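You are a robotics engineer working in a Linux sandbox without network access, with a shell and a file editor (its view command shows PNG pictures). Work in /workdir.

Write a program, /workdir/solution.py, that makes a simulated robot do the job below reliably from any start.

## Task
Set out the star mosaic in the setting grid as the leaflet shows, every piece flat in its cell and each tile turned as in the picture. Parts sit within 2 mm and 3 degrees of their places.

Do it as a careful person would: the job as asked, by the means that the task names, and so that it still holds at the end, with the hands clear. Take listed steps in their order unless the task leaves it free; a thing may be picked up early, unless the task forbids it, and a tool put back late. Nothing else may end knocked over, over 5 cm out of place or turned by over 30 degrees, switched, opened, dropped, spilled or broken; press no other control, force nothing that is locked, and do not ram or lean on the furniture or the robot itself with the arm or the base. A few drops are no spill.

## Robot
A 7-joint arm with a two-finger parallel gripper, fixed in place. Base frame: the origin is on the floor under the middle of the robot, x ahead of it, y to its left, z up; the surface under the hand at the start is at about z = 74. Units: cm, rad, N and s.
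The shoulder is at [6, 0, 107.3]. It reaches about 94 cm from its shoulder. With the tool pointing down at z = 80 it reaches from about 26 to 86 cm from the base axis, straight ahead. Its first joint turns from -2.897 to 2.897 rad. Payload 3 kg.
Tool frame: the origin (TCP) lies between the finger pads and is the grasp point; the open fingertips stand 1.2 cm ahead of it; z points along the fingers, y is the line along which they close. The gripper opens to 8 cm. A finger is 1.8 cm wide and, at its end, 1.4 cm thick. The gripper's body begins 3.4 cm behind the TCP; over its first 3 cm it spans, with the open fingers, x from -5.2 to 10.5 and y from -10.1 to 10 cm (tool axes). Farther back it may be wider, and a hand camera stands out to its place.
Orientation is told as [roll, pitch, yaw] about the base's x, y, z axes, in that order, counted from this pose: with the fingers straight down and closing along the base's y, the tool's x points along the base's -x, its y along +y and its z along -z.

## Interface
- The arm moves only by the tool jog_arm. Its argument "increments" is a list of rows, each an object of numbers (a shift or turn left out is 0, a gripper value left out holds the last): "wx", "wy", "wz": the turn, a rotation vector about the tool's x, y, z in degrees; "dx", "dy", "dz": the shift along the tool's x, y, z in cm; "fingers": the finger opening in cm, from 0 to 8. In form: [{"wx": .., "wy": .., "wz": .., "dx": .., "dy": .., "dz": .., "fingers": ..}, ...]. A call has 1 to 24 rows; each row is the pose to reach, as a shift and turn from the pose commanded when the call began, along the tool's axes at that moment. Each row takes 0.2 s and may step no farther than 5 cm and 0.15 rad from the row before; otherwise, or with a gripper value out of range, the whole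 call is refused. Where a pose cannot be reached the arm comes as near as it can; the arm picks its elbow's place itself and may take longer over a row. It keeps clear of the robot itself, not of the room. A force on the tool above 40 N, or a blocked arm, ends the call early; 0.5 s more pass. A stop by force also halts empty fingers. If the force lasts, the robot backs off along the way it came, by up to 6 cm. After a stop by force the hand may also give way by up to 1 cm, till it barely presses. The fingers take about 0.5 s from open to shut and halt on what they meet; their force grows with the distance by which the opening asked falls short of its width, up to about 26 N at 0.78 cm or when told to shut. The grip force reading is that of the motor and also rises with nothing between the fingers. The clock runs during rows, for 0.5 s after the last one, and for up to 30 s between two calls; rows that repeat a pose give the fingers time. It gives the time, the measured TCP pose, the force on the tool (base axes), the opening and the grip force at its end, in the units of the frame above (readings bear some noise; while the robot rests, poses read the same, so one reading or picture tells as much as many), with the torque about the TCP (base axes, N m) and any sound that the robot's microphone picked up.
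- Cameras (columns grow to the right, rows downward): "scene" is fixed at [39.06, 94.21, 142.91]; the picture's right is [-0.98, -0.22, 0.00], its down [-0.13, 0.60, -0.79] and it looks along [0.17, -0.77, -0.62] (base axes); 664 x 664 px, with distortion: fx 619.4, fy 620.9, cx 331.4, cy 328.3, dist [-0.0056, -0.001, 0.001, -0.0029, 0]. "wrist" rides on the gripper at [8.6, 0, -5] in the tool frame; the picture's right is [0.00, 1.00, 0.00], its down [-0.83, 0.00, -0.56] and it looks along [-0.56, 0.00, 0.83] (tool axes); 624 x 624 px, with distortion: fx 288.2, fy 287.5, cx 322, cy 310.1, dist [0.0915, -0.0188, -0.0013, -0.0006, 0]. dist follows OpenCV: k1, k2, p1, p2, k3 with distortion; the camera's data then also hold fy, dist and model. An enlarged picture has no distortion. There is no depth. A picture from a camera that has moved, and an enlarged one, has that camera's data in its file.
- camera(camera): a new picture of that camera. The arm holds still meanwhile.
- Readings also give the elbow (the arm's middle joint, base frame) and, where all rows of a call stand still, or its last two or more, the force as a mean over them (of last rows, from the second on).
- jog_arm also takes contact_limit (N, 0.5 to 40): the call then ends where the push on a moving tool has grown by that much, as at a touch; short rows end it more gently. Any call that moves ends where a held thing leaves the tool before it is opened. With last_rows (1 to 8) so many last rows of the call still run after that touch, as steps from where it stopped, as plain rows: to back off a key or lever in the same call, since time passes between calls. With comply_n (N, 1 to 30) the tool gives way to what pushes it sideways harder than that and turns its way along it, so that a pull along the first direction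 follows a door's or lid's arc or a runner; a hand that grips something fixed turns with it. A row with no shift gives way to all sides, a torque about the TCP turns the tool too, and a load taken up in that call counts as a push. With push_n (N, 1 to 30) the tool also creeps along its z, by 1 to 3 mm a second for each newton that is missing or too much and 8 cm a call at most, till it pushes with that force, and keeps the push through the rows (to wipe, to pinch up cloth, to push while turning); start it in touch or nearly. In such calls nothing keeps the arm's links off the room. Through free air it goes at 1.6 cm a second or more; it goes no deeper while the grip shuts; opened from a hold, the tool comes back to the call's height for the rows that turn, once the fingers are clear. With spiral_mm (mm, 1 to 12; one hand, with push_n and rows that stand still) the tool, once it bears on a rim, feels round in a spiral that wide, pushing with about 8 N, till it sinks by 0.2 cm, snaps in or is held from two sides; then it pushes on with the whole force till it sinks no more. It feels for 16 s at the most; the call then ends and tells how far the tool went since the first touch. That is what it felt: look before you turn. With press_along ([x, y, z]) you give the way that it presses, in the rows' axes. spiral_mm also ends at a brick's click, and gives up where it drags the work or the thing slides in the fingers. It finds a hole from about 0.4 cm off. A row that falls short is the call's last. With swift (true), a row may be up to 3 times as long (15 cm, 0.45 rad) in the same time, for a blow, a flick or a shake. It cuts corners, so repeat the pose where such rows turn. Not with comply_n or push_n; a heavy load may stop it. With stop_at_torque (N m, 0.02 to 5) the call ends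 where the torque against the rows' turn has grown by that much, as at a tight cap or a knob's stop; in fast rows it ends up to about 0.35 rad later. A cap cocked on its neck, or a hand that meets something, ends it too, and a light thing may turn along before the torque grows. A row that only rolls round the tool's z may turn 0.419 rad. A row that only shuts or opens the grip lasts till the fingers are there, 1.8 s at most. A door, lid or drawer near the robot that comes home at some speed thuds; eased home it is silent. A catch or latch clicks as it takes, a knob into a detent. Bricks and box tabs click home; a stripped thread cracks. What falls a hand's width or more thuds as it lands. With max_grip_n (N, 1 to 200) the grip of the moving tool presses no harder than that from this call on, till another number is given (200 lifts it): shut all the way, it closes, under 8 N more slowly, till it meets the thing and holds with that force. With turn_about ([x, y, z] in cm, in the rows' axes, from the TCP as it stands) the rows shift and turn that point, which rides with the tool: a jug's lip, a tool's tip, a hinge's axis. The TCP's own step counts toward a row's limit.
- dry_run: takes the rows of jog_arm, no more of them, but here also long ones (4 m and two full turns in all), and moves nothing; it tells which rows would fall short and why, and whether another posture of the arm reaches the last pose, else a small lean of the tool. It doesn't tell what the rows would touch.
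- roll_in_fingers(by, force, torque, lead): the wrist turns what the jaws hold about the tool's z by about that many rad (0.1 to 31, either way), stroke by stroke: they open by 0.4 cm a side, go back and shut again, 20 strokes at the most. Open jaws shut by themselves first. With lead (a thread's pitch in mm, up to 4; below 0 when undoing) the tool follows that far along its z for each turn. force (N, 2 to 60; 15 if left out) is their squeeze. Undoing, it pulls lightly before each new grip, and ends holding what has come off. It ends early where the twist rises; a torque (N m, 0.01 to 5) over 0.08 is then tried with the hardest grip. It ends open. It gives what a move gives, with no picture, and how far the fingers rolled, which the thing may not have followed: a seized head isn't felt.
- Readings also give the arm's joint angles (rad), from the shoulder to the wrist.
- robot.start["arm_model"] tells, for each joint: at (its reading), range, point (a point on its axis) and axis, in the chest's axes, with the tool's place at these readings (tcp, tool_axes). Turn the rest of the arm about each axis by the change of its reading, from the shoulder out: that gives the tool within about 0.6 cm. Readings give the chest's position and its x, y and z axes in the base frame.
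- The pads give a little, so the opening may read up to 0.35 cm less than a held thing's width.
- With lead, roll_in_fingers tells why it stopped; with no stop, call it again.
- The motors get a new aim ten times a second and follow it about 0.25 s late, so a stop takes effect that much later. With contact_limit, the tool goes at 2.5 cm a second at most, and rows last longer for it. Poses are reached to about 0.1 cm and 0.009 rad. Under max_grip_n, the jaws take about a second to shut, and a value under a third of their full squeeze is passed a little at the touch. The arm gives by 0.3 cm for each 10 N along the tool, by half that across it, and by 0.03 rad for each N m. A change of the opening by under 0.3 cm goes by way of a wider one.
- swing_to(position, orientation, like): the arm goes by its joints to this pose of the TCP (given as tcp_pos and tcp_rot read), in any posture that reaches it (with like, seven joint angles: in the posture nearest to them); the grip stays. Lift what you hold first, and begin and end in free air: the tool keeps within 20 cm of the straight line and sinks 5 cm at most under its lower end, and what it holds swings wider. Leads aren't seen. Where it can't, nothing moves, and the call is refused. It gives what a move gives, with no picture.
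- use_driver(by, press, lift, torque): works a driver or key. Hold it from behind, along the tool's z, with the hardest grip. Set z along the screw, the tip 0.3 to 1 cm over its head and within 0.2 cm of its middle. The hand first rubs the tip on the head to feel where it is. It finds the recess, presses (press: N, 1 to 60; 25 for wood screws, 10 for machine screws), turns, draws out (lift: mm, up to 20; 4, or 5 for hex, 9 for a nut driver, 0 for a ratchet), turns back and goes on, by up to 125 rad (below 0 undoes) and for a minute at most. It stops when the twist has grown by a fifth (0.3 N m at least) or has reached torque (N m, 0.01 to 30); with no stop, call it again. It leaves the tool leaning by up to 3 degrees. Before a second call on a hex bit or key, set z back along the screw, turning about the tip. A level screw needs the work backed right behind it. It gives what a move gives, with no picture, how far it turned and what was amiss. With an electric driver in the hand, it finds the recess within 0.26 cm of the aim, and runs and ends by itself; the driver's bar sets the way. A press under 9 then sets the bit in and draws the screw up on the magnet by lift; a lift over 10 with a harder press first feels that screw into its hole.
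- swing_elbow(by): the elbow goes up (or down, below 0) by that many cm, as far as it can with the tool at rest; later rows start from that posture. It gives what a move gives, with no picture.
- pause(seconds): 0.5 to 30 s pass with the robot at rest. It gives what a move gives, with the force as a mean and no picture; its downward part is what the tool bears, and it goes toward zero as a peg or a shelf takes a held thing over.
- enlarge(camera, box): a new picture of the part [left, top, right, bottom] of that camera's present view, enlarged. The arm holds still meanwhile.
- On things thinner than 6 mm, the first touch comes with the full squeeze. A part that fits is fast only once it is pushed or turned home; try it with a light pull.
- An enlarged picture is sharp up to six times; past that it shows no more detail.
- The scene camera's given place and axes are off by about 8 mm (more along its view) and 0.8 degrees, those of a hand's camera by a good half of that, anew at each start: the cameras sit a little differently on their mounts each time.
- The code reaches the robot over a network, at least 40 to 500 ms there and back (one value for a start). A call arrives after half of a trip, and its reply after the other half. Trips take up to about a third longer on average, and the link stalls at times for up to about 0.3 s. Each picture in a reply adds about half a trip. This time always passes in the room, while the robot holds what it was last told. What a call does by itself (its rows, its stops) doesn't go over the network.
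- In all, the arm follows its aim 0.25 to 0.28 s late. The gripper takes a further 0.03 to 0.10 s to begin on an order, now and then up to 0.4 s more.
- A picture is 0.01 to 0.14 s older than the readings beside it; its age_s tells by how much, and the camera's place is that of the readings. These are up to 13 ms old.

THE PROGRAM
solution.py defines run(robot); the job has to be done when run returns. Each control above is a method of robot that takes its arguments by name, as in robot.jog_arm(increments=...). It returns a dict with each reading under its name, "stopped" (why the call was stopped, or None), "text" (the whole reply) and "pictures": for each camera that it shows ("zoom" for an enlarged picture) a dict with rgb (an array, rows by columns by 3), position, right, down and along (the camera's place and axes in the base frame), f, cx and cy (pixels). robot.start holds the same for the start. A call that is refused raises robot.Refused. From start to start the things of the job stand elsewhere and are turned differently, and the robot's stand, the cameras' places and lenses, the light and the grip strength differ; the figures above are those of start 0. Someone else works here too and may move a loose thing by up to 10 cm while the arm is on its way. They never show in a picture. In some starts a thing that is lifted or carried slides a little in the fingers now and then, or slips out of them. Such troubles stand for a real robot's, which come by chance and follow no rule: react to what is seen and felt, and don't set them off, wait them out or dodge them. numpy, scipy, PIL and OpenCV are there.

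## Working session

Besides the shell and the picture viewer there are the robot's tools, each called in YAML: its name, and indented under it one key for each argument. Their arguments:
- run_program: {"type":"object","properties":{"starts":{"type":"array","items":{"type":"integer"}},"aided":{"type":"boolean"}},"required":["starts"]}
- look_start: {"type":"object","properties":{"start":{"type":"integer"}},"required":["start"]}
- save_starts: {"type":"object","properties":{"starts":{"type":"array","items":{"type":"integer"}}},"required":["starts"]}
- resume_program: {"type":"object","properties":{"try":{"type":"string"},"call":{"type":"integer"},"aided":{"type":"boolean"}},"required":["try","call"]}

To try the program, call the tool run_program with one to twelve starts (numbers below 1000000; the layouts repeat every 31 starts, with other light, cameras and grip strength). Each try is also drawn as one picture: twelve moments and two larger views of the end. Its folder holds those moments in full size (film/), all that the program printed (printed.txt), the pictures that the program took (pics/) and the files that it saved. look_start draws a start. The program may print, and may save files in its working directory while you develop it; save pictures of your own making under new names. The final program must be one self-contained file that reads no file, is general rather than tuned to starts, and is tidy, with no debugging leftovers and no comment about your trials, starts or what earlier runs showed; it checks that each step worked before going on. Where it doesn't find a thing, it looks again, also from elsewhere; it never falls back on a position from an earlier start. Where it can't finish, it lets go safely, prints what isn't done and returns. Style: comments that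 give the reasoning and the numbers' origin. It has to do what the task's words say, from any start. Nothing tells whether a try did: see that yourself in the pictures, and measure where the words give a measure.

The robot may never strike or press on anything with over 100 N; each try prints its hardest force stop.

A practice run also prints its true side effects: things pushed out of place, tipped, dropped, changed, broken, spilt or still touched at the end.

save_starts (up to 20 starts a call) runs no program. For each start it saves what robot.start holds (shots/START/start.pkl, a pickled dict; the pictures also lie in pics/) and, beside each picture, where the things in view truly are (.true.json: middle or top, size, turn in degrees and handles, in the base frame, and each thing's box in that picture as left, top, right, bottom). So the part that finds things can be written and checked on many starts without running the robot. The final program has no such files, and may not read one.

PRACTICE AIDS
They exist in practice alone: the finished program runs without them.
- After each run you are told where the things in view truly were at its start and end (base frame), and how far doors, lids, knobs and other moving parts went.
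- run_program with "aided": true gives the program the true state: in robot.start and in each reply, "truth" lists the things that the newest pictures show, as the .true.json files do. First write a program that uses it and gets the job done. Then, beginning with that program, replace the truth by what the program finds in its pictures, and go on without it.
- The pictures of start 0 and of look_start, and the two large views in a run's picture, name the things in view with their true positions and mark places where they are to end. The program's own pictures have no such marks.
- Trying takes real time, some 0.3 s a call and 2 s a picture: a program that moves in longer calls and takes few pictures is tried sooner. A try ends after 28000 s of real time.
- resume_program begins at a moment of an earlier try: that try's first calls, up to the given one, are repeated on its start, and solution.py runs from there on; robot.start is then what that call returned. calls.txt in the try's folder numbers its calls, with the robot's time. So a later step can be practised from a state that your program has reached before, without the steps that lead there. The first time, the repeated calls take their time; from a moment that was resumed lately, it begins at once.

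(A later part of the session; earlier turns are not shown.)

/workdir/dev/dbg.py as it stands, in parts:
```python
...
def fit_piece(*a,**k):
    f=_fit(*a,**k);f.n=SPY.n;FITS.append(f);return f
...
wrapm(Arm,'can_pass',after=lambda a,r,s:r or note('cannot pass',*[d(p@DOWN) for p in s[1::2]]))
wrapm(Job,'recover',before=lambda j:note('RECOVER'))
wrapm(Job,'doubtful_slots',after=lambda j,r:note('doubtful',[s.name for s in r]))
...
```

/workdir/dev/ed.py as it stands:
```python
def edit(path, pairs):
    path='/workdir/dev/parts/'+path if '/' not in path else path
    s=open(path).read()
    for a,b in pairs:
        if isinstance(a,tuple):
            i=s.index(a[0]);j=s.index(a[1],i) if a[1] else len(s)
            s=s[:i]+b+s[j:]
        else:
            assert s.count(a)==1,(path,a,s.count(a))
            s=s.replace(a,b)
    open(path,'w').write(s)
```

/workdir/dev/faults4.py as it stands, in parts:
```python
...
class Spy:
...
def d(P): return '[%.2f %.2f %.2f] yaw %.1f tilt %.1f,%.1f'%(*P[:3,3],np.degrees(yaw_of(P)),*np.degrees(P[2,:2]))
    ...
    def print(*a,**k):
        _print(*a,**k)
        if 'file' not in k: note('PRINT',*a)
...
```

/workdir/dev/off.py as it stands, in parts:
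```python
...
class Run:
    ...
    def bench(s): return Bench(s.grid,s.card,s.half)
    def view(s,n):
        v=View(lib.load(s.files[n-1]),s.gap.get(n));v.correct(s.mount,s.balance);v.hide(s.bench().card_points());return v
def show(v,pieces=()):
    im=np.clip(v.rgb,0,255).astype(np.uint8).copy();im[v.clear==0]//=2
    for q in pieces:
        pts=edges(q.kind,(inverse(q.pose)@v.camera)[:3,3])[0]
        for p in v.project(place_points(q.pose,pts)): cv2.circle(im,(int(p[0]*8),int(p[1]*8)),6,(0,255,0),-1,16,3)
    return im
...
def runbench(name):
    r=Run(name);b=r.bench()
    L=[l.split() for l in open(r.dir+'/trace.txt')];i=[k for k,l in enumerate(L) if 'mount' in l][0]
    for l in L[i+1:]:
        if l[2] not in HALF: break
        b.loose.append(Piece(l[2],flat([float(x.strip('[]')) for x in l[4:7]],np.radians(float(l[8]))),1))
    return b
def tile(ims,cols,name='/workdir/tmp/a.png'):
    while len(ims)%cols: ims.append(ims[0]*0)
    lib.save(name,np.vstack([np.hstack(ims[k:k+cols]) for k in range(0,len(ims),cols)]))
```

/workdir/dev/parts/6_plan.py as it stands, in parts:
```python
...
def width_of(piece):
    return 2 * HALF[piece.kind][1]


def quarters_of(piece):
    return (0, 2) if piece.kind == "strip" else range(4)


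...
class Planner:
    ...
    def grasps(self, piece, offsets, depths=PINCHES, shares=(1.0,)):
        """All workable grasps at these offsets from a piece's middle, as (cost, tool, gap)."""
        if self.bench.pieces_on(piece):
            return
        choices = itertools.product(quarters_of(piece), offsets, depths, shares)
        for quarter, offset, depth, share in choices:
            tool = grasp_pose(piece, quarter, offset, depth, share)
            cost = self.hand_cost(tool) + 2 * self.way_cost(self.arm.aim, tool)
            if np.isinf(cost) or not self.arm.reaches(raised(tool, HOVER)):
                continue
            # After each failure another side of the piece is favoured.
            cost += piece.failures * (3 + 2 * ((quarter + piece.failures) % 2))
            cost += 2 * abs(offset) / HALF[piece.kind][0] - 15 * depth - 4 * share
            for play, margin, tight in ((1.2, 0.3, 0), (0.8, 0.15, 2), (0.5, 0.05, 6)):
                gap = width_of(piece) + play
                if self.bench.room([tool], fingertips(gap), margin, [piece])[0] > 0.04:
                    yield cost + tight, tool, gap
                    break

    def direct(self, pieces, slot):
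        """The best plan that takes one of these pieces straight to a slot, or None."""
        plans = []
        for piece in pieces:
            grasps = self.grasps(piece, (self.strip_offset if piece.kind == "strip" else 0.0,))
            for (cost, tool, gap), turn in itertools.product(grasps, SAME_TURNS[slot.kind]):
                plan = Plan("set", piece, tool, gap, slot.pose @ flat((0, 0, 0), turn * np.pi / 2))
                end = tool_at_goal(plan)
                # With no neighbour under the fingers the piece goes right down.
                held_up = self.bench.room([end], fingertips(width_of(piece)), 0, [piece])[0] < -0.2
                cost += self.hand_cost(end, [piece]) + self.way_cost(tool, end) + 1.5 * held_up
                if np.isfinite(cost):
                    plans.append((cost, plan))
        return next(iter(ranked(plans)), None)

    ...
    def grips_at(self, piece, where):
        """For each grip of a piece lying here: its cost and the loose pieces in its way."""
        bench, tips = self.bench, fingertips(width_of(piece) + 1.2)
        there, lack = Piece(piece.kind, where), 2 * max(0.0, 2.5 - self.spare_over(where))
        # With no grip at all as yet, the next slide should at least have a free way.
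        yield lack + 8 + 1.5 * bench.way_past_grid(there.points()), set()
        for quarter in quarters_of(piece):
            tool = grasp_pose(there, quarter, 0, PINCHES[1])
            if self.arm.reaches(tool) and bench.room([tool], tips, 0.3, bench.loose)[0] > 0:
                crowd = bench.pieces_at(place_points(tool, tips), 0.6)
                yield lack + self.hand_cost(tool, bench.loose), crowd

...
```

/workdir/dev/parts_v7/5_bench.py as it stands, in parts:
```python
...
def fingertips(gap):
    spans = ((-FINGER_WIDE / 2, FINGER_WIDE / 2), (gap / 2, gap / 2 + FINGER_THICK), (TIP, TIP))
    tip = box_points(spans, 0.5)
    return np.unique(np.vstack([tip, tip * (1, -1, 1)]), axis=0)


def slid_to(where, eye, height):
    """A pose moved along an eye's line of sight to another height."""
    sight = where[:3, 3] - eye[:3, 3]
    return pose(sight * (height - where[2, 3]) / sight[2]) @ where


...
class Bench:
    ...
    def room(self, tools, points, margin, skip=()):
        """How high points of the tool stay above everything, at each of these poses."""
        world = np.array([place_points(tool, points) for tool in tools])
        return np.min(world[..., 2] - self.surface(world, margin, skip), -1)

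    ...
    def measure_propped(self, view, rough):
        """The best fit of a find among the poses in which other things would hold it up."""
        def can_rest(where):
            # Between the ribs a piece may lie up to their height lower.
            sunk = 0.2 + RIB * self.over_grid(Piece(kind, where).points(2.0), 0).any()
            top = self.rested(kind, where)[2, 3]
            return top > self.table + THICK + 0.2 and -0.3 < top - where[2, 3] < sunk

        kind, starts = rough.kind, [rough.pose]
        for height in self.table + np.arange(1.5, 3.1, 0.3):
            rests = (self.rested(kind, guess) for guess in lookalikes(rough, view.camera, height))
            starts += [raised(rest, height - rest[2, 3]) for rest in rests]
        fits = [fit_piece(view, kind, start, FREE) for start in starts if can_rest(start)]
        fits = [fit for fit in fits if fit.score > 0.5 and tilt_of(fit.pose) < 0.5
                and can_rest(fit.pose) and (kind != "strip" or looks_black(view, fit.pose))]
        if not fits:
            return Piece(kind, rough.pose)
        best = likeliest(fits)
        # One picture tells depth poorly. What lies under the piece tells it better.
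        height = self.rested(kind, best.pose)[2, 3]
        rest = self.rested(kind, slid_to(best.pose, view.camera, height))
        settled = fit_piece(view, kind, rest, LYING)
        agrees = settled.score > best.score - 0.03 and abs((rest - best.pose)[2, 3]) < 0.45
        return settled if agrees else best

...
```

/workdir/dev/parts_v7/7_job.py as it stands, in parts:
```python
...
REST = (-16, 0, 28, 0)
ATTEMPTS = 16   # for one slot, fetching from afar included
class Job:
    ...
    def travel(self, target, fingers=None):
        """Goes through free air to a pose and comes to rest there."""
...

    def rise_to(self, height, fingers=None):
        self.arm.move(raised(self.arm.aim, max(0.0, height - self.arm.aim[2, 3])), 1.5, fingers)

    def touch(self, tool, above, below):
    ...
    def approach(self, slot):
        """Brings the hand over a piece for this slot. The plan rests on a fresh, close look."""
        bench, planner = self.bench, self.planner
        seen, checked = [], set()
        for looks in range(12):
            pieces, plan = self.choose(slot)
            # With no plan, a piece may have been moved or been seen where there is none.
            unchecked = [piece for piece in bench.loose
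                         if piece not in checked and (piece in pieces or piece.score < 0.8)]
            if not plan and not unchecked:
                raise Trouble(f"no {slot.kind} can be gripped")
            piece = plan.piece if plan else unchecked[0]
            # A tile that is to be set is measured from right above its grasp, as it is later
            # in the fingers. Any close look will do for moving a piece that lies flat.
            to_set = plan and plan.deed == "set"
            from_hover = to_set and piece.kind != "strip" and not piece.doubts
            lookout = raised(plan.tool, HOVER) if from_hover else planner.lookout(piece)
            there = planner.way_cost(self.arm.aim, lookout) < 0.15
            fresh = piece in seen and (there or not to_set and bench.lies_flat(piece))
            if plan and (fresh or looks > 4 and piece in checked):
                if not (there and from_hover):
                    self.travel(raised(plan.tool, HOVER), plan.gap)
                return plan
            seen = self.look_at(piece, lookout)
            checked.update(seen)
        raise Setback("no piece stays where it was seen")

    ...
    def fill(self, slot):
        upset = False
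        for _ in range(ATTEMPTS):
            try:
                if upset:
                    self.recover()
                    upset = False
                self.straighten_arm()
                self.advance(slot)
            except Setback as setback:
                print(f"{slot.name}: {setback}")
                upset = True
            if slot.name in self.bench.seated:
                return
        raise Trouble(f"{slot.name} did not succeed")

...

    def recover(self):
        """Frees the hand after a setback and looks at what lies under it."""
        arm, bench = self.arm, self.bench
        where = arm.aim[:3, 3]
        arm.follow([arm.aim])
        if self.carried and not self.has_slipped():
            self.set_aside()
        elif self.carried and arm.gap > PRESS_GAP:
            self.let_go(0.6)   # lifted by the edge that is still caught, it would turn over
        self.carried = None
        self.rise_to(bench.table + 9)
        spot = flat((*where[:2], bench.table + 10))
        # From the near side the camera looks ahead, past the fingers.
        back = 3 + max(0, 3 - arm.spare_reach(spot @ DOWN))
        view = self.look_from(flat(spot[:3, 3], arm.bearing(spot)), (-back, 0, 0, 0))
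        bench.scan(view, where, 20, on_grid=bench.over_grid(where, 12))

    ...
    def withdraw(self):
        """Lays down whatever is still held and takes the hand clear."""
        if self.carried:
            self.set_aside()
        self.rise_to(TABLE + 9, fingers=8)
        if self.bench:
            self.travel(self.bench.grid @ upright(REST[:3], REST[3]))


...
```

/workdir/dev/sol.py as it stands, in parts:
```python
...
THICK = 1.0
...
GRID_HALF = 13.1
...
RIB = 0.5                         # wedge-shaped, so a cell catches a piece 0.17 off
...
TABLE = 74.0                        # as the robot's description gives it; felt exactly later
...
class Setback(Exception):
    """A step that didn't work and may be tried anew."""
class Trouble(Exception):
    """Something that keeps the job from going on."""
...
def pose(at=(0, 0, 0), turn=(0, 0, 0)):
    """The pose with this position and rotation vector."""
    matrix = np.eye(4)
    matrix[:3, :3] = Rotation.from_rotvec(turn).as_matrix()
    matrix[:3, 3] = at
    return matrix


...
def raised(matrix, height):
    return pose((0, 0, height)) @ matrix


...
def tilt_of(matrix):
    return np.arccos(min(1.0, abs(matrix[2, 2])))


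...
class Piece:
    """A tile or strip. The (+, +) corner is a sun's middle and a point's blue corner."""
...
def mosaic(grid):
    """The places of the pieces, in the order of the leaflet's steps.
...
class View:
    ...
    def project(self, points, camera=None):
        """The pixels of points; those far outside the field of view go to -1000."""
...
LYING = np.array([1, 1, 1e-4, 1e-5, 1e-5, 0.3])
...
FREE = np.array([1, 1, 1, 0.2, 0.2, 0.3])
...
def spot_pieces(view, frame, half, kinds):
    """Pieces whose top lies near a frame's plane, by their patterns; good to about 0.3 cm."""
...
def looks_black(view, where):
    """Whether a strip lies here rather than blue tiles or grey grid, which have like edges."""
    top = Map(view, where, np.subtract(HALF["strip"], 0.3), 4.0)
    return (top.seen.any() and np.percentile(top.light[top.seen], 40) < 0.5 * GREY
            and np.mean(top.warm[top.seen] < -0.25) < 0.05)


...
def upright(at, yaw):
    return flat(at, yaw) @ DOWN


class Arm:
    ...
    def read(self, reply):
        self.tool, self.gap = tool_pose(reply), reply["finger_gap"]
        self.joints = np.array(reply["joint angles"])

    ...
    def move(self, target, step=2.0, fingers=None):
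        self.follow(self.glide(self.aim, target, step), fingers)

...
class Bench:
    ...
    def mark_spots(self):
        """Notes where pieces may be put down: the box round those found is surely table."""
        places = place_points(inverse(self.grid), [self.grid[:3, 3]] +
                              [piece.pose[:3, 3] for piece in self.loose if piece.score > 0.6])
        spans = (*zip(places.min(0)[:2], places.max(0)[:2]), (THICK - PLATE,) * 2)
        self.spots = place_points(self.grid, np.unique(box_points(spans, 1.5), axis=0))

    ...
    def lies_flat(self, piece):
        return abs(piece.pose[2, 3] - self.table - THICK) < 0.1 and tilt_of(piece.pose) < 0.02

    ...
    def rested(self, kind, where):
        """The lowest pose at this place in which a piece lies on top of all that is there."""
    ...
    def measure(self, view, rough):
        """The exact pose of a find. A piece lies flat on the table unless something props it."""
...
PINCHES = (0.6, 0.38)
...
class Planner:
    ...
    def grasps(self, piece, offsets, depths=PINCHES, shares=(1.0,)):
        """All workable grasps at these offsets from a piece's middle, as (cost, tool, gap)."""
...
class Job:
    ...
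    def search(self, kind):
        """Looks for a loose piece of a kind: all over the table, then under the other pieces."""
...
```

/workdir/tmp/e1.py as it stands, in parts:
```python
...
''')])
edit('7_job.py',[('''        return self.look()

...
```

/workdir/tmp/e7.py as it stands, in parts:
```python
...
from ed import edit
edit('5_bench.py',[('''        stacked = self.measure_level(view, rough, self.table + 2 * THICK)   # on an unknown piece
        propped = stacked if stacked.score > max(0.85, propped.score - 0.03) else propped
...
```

View /workdir/tmp/a.png

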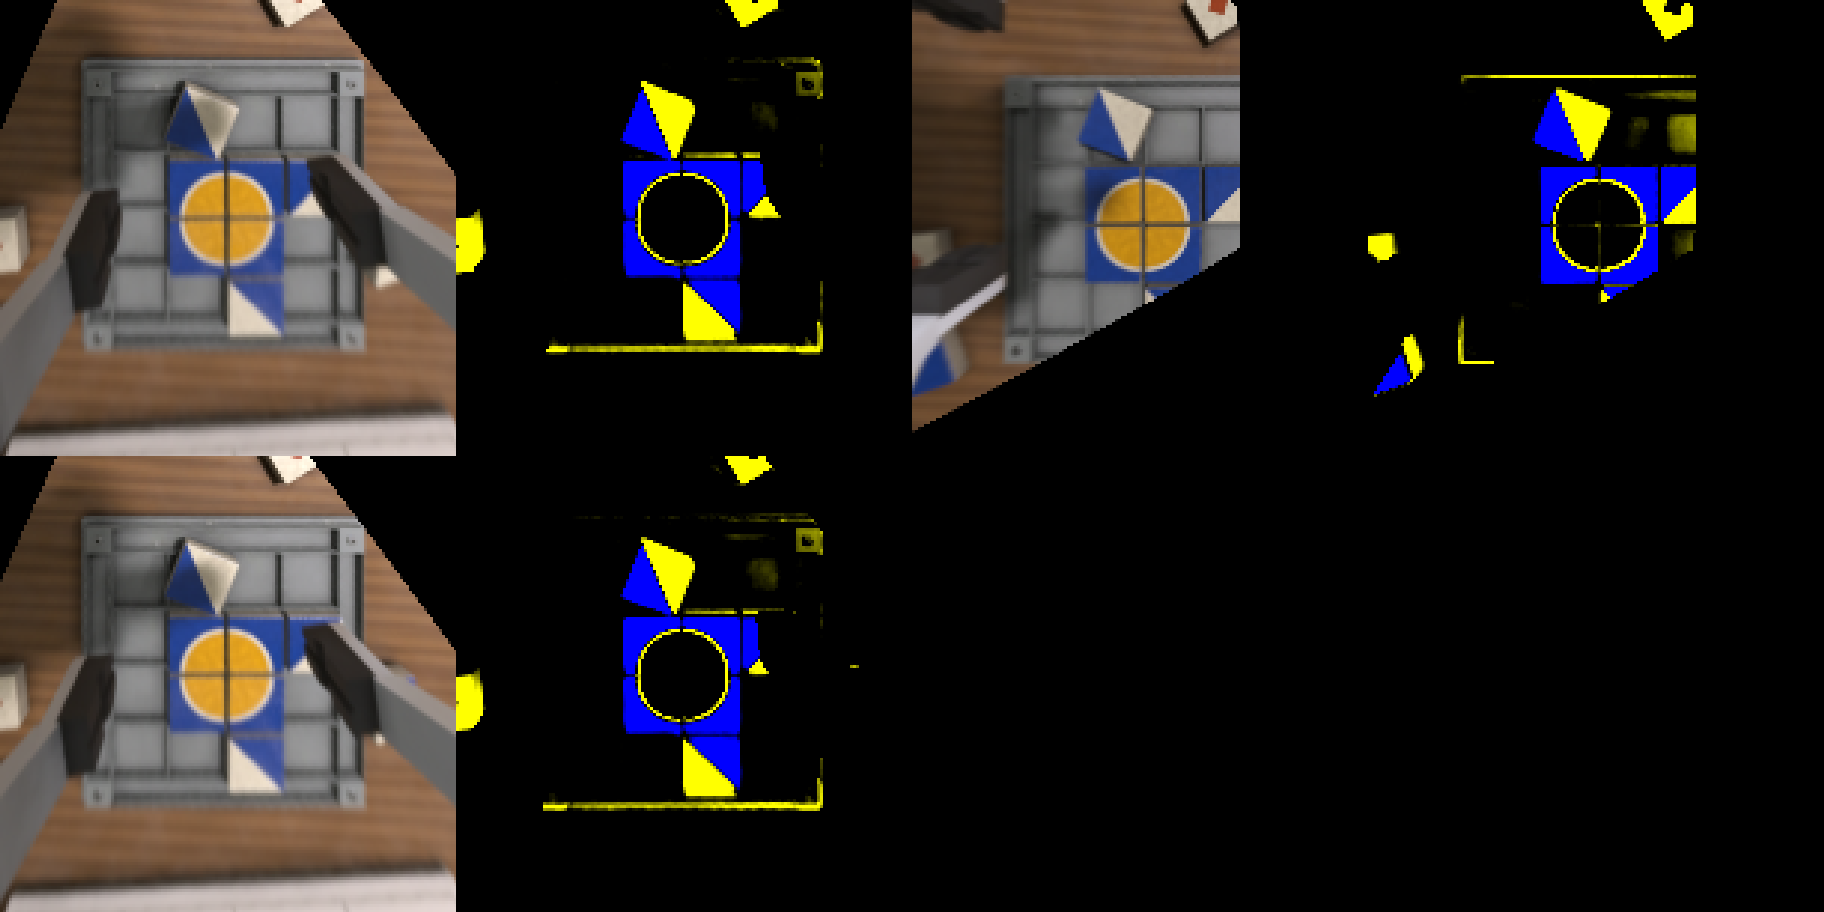

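```bash
cd /workdir && cat > tmp/c4.py <<'E'
import sys;sys.path.insert(0,'/workdir/tmp')
from mc import *
name='025_start134'
r=Run(name);b=runbench(name);b.mark_spots();slots=mosaic(b.grid)
for t in slots[:6]: b.seated[t.name]=Piece(t.kind,t.pose)
b.loose=[]
F=[];_f=sol.fit_piece
def fp(*a,**k):
    f=_f(*a,**k);F.append((a[2],a[3],f));return f
sol.fit_piece=fp
ims=[]
for n in (36,38):
    v=r.view(n);F.clear()
    f=max(spot_pieces(v,raised(b.grid,RIB+THICK),GRID_HALF+6,['point']),key=lambda p:p.score)
    m=b.measure(v,f);print(n,'measure',m.score,d(m.pose))
    for s,sp,f2 in F: print('   ',d(s),'->',d(f2.pose),'%.2f'%f2.score,'rest %.2f'%b.rested('point',f2.pose)[2,3])
    l=_f(v,'point',b.rested('point',f.pose),LYING);print('  lying',l.score,d(l.pose))
    for q in (F[0][2],l):
        c=v.project(q.pose[None,:3,3])[0].astype(int);ims.append(cv2.resize(show(v,[q])[c[1]-80:c[1]+80,c[0]-80:c[0]+80],(480,480),interpolation=cv2.INTER_CUBIC))
tile(ims,4)
E
python tmp/c4.py; python - <<'E'
import glob,re,collections,numpy as np
C=collections.Counter();S=[]
for f in sorted(glob.glob('/workdir/runs/0[12]*/trace.txt')):
    if int(f.split('/')[3][:3])<14: continue
    L=open(f).read().split('\n')
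    for i,l in enumerate(L):
        m=re.search(r'plan (set|carry) (\w+) .*gap ([\d.]+)',l)
        if m:
            nxt=[x for x in L[i+1:i+5] if 'picked' in x or 'PRINT' in x][:1]
            play=round(float(m[3])-(1.8 if m[2]=='strip' else 4.8),1)
            C[play,'ok' if nxt and 'picked' in nxt[0] else (nxt or ['?'])[0].split(': ')[-1][:25]]+=1
        m=re.search(r'plan slide (\w+) [\d.]+ \[([-\d. ]+)\].*goal \[([-\d. ]+)\]',l)
        if m:
            a,g=np.array(m[2].split(),float),np.array(m[3].split(),float)
            for x in L[i+1:i+6]:
                k=re.search(r'plan \w+ '+m[1]+r' [\d.]+ \[([-\d. ]+)\]',x)
                if k:
                    e=np.array(k[1].split(),float);D=np.linalg.norm(g-a)
                    if np.linalg.norm(e-g)<4: S.append((m[1]=='strip',D,(e-g)@(g-a)/D))
                    break
for k in sorted(C): print(k,C[k])
S=np.array(S)
for st in (0,1):
  for lo,hi in ((0,2.5),(2.5,6),(6,14)):
    s=S[(S[:,0]==st)&(S[:,1]>lo)&(S[:,1]<=hi),2]
    if len(s): print(st,lo,hi,len(s),np.percentile(s,[0,10,50,90,100]).round(2))
E
```

```text
36 measure 0.0 [60.59 7.99 75.03] yaw -112.5 tilt -0.0,0.0
    [59.46 7.81 76.33] yaw -112.5 tilt 0.0,0.0 -> [59.02 7.69 76.81] yaw -110.9 tilt -2.0,-2.1 0.80 rest 76.33
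    [59.90 7.88 75.83] yaw -112.5 tilt 0.0,0.0 -> [59.14 7.75 76.68] yaw -111.9 tilt -1.2,-1.1 0.89 rest 76.33
    [59.64 7.83 76.13] yaw -112.5 tilt 0.0,0.0 -> [59.02 7.69 76.81] yaw -110.9 tilt -2.0,-2.1 0.81 rest 76.33
    [59.38 7.79 76.43] yaw -112.5 tilt 0.0,0.0 -> [59.02 7.69 76.81] yaw -110.9 tilt -2.0,-2.1 0.80 rest 76.33
  lying 0.7104251269900183 [59.43 7.79 76.33] yaw -112.2 tilt 0.0,0.0
38 measure 0.0 [60.23 8.01 75.03] yaw -112.5 tilt -0.0,0.0
    [59.21 7.81 76.33] yaw -112.5 tilt 0.0,0.0 -> [59.04 7.68 76.85] yaw -111.0 tilt -1.5,-2.2 0.75 rest 76.33
    [59.60 7.89 75.83] yaw -112.5 tilt 0.0,0.0 -> [59.05 7.68 76.84] yaw -111.0 tilt -1.6,-2.2 0.75 rest 76.33
    [59.37 7.84 76.13] yaw -112.5 tilt 0.0,0.0 -> [59.04 7.68 76.85] yaw -111.0 tilt -1.6,-2.2 0.75 rest 76.33
    [59.13 7.79 76.43] yaw -112.5 tilt 0.0,0.0 -> [58.95 7.70 76.90] yaw -112.0 tilt -1.3,-0.2 0.81 rest 76.33
  lying 0.6897578068365972 [59.43 7.80 76.33] yaw -112.2 tilt 0.0,0.0
(0.5, 'a finger met something be') 14
(0.8, 'a finger met something be') 1
(0.8, 'ok') 19
(1.2, 'a finger met something be') 33
(1.2, 'ok') 1936
(1.2, 'the fingers did not close') 38
(1.2, 'the force on the tool pas') 1
(1.2, 'the held thing left the t') 16
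0 0 2.5 10 [-0.52 -0.36 -0.13  0.01  0.07]
0 2.5 6 101 [-0.8  -0.13 -0.04  0.03  0.19]
0 6 14 139 [-0.26 -0.1  -0.03  0.05  0.13]
1 0 2.5 5 [-1.67 -1.37 -0.81 -0.11 -0.04]
1 2.5 6 28 [-0.75 -0.09 -0.02  0.03  0.07]
1 6 14 58 [-2.9  -0.11 -0.01  0.05  0.1 ]
```

View /workdir/tmp/a.png

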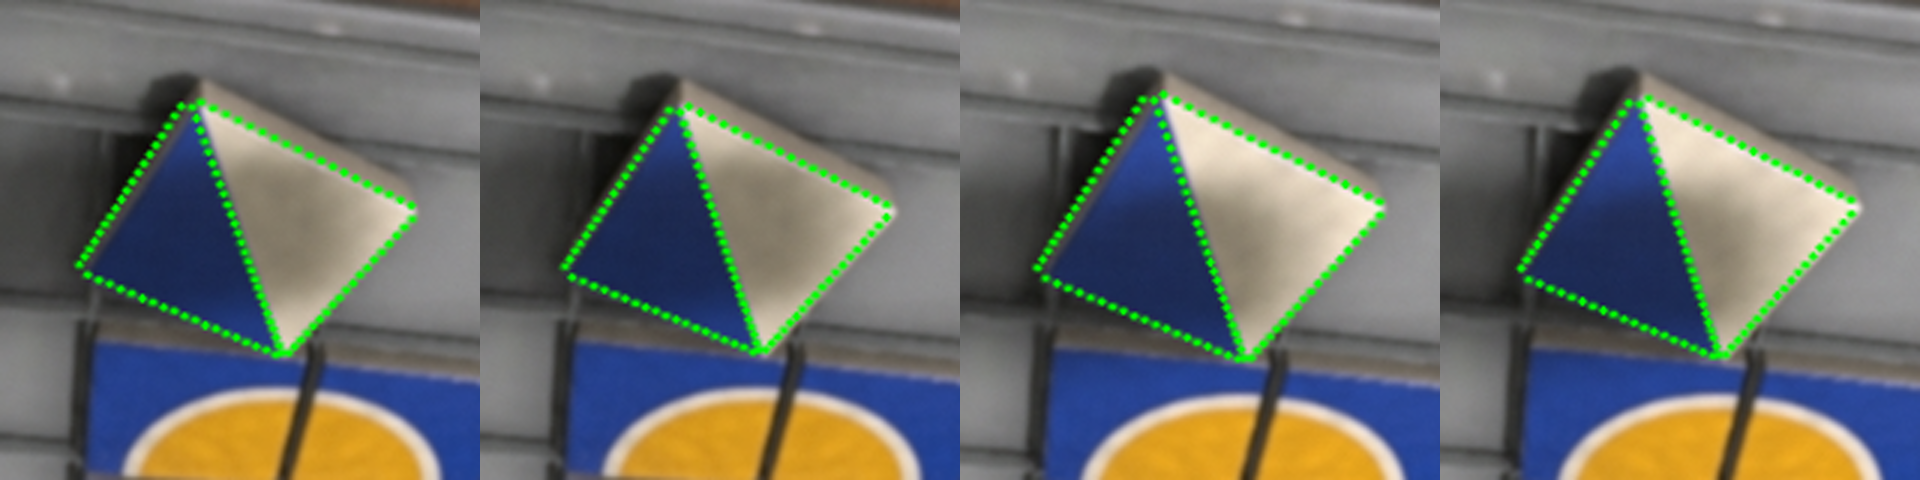

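```bash
cd /workdir && python - <<'E'
import sys;sys.path.insert(0,'/workdir/dev')
from ed import edit
edit('5_bench.py',[('''        fits = [fit_piece(view, kind, start, FREE) for start in starts if can_rest(start)]
        fits = [fit for fit in fits if fit.score > 0.5 and tilt_of(fit.pose) < 0.5
                and can_rest(fit.pose) and (kind != "strip" or looks_black(view, fit.pose))]
        if not fits:
            return Piece(kind, rough.pose)
''','''        fits = [fit_piece(view, kind, start, FREE) for start in starts if can_rest(start)]
        # A tile whose side is taken for its top seems to float. A clear one is fitted anew.
        fits += [settle(fit) for fit in fits
                 if kind != "strip" and fit.score > 0.7 and not can_rest(fit.pose)]
        fits = [fit for fit in fits if fit.score > 0.5 and tilt_of(fit.pose) < 0.5
                and can_rest(fit.pose) and (kind != "strip" or looks_black(view, fit.pose))]
        if not fits:
            return Piece(kind, rough.pose)
'''),
('''        height = self.rested(kind, best.pose)[2, 3]
        rest = self.rested(kind, slid_to(best.pose, view.camera, height))
        settled = fit_piece(view, kind, rest, LYING)
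        agrees = settled.score > best.score - 0.03 and abs((rest - best.pose)[2, 3]) < 0.45
''','''        settled = settle(best)
        agrees = settled.score > best.score - 0.03 and abs((settled.pose - best.pose)[2, 3]) < 0.45
'''),
('''        kind, starts = rough.kind, [rough.pose]
''','''        def settle(fit):
            lowered = slid_to(fit.pose, view.camera, self.rested(kind, fit.pose)[2, 3])
            return fit_piece(view, kind, self.rested(kind, lowered), LYING)

        kind, starts = rough.kind, [rough.pose]
''')])
edit('6_plan.py',[('''            for play, margin, tight in ((1.2, 0.3, 0), (0.8, 0.15, 2), (0.5, 0.05, 6)):
                gap = width_of(piece) + play
                if self.bench.room([tool], fingertips(gap), margin, [piece])[0] > 0.04:
                    yield cost + tight, tool, gap
                    break
''','''            for play, margin, tight in fits:
                gap = width_of(piece) + play
                if self.bench.room([tool], fingertips(gap), margin, [piece])[0] > 0.04:
                    yield cost + tight, tool, gap
                    break
'''),
('''        choices = itertools.product(quarters_of(piece), offsets, depths, shares)
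''','''        # Play, margin and cost. Every third time a tight fit is left out, so a slide gets its turn.
        fits = [(1.2, 0.3, 0)] + [(0.8, 0.15, 2)] * (piece.failures % 3 < 2)
        choices = itertools.product(quarters_of(piece), offsets, depths, shares)
'''),
('''bench.room([tool], tips, 0.3, bench.loose)[0] > 0:''','''bench.room([tool], tips, 0.6, bench.loose)[0] > 0:''')])
edit('7_job.py',[('''                raise Trouble(f"no {slot.kind} can be gripped")
''','''                for piece in pieces:
                    piece.failures += 1
                raise Setback(f"no {pieces[0].kind} can be gripped")
'''),
('''        upset = False
        for _ in range(ATTEMPTS):
            try:
                if upset:
                    self.recover()
''','''        # What one look after a setback misses, the next may show from another side.
        upset, sides = False, itertools.cycle((0, 1.5, -1.3))
        for _ in range(ATTEMPTS):
            try:
                if upset:
                    self.recover(next(sides))
'''),
('''    def recover(self):''','''    def recover(self, side=0.0):'''),
('''(-back, 0, 0, 0))''','''(-back, 0, 0, side))'''),
('''        self.rise_to(TABLE + 9, fingers=8)
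        if self.bench:
            self.travel(self.bench.grid @ upright(REST[:3], REST[3]))
''','''        self.rise_to(TABLE + 9)
        if self.bench:
            self.travel(self.bench.grid @ upright(REST[:3], REST[3]), fingers=8)
'''),
('''    def rise_to(self, height, fingers=None):
        self.arm.move(raised(self.arm.aim, max(0.0, height - self.arm.aim[2, 3])), 1.5, fingers)
''','''    def rise_to(self, height):
        self.arm.move(raised(self.arm.aim, max(0.0, height - self.arm.aim[2, 3])), 1.5)
''')])
E
grep -n "rise_to(.*,.*)" dev/parts/7_job.py | grep -v "2, 3\]" ; sed -i "s/wrapm(Job,'recover',before=lambda j:note('RECOVER'))/wrapm(Job,'recover',before=lambda j,*a:note('RECOVER',*a))/" dev/dbg.py dev/faults*.py; dev/build.sh; python tmp/c4.py | grep measure;  (python tmp/mc3.py 0 400 > tmp/o1.txt 2>&1 & python tmp/mc2.py 3000 3200 > tmp/o2.txt 2>&1; wait); cat tmp/o1.txt tmp/o2.txt
```

```text
165:    def rise_to(self, height):
36 measure 0.7110467412731161 [59.43 7.79 76.33] yaw -112.2 tilt 0.0,0.0
38 measure 0.6914663506127332 [59.44 7.81 76.33] yaw -112.1 tilt 0.0,0.0
179 step 6, strip 3 FAIL [14.35 -11.15 0.92] yaw 85.9 tilt -1.9,29.5 | from slot [11.15 25.85 -0.08] yaw 175.9 tilt -1.9,29.5 False
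400 (array(['carry', 'none', 'set', 'slide'], dtype='<U5'), array([ 30,   1, 367,   2]))
3015
   025_start137
   FAIL
   sun from [84.93 -20.17 75.03] yaw -82.2 tilt -0.0,0.0 to [93.09 -16.60 75.03] yaw -77.4 tilt 0.0,0.0
   sun: carry point (80,-12)->(64,-9)
114 sims; steps [27 60 19  6  0  0  1  0  0  0  0  0  0  0  0  0  1]
```

```bash
cd /workdir && diff -r dev/parts_v7 dev/parts | head -170; awk 'length>100{print FILENAME": "FNR": "length}' dev/sol.py; grep -n "RECOVER" dev/dbg.py dev/faults4.py | cut -c1-140; ls runs | tail -3
```

```text
diff -r dev/parts_v7/5_bench.py dev/parts/5_bench.py
151a152,155
>         def settle(fit):
>             lowered = slid_to(fit.pose, view.camera, self.rested(kind, fit.pose)[2, 3])
>             return fit_piece(view, kind, self.rested(kind, lowered), LYING)
> 
156a161,163
>         # A tile whose side is taken for its top seems to float. A clear one is fitted anew.
>         fits += [settle(fit) for fit in fits
>                  if kind != "strip" and fit.score > 0.7 and not can_rest(fit.pose)]
163,166c170,171
<         height = self.rested(kind, best.pose)[2, 3]
<         rest = self.rested(kind, slid_to(best.pose, view.camera, height))
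<         settled = fit_piece(view, kind, rest, LYING)
<         agrees = settled.score > best.score - 0.03 and abs((rest - best.pose)[2, 3]) < 0.45
---
>         settled = settle(best)
>         agrees = settled.score > best.score - 0.03 and abs((settled.pose - best.pose)[2, 3]) < 0.45
diff -r dev/parts_v7/6_plan.py dev/parts/6_plan.py
22,24c22,30
< def grasp_pose(piece, quarter, offset, depth):
<     """The tool across a piece. The hand camera is on the side of negative offsets."""
<     return piece.pose @ flat((0, 0, 0), quarter * np.pi / 2) @ upright((offset, 0, TIP - depth), 0)
---
> def grasp_pose(piece, quarter, offset, depth, share=1.0):
>     """The tool across a piece, with this share of its tilt. The depth counts on the lower side.
> 
>     The hand camera is on the side of negative offsets.
>     """
>     spot = piece.pose @ flat((0, 0, 0), quarter * np.pi / 2) @ pose((offset, 0, 0))
>     frame = part_way(levelled(spot), spot, share)
>     drop = HALF[piece.kind][1] * abs(frame[:3, 2] @ spot[:3, 1])
>     return frame @ upright((0, 0, TIP - depth - drop), 0)
89c95
<     def grasps(self, piece, offsets):
---
>     def grasps(self, piece, offsets, depths=PINCHES, shares=(1.0,)):
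93,94c99,103
<         for quarter, offset, depth in itertools.product(quarters_of(piece), offsets, PINCHES):
<             tool = grasp_pose(piece, quarter, offset, depth)
---
>         # Play, margin and cost. Every third time a tight fit is left out, so a slide gets its turn.
>         fits = [(1.2, 0.3, 0)] + [(0.8, 0.15, 2)] * (piece.failures % 3 < 2)
>         choices = itertools.product(quarters_of(piece), offsets, depths, shares)
>         for quarter, offset, depth, share in choices:
>             tool = grasp_pose(piece, quarter, offset, depth, share)
100,101c109,110
<             cost += 2 * abs(offset) / HALF[piece.kind][0] - 15 * depth
<             for play, margin, tight in ((1.2, 0.3, 0), (0.8, 0.15, 2), (0.5, 0.05, 6)):
---
>             cost += 2 * abs(offset) / HALF[piece.kind][0] - 15 * depth - 4 * share
>             for play, margin, tight in fits:
136c145,147
<             for cost, tool, gap in self.grasps(piece, offsets):
---
>             # A propped piece may leave room only for a shallow pinch or a more upright hand.
>             makeshifts = () if self.bench.lies_flat(piece) else ((*PINCHES, 0.25), (1, 0.6, 0.3, 0))
>             for cost, tool, gap in self.grasps(piece, offsets, *makeshifts):
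167c178
<             if self.arm.reaches(tool) and bench.room([tool], tips, 0.3, bench.loose)[0] > 0:
---
>             if self.arm.reaches(tool) and bench.room([tool], tips, 0.6, bench.loose)[0] > 0:
diff -r dev/parts_v7/7_job.py dev/parts/7_job.py
165,166c165,166
<     def rise_to(self, height, fingers=None):
<         self.arm.move(raised(self.arm.aim, max(0.0, height - self.arm.aim[2, 3])), 1.5, fingers)
---
>     def rise_to(self, height):
>         self.arm.move(raised(self.arm.aim, max(0.0, height - self.arm.aim[2, 3])), 1.5)
373c373,375
<                 raise Trouble(f"no {slot.kind} can be gripped")
---
>                 for piece in pieces:
>                     piece.failures += 1
>                 raise Setback(f"no {pieces[0].kind} can be gripped")
425c427,428
<         upset = False
---
>         # What one look after a setback misses, the next may show from another side.
>         upset, sides = False, itertools.cycle((0, 1.5, -1.3))
429c432
<                     self.recover()
---
>                     self.recover(next(sides))
446c449
<     def recover(self):
---
>     def recover(self, side=0.0):
460c463
<         view = self.look_from(flat(spot[:3, 3], arm.bearing(spot)), (-back, 0, 0, 0))
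---
>         view = self.look_from(flat(spot[:3, 3], arm.bearing(spot)), (-back, 0, 0, side))
519c522
<         self.rise_to(TABLE + 9, fingers=8)
---
>         self.rise_to(TABLE + 9)
521c524
<             self.travel(self.bench.grid @ upright(REST[:3], REST[3]))
---
>             self.travel(self.bench.grid @ upright(REST[:3], REST[3]), fingers=8)
dev/dbg.py:50:wrapm(Job,'recover',before=lambda j,*a:note('RECOVER',*a))
dev/faults4.py:50:wrapm(Job,'recover',before=lambda j,*a:note('RECOVER',*a))
025_start136
025_start137
025_start138
```

```bash
cd /workdir && python - <<'E'
import sys;sys.path.insert(0,'/workdir/dev')
from ed import edit
edit('6_plan.py',[('''            # A propped piece may leave room only for a shallow pinch or a more upright hand.
            makeshifts = () if self.bench.lies_flat(piece) else ((*PINCHES, 0.25), (1, 0.6, 0.3, 0))
            for cost, tool, gap in self.grasps(piece, offsets, *makeshifts):
                grasps.append((cost, (piece, tool, gap)))
''','''            depths, shares = PINCHES, (1.0,)
            if not self.bench.lies_flat(piece):
                # It may leave room only for a shallow pinch, or for a more upright hand.
                depths, shares = (*PINCHES, 0.25), (1.0, 0.6, 0.3, 0.0)
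            for cost, tool, gap in self.grasps(piece, offsets, depths, shares):
                grasps.append((cost, (piece, tool, gap)))
''')])
E
dev/build.sh faults4; python -c "import ast;ast.parse(open('solution.py').read())"; awk 'length>100{print FILENAME": "FNR": "length}' dev/sol.py; cp -r dev/parts dev/parts_v8
```

```text
(no output)
```

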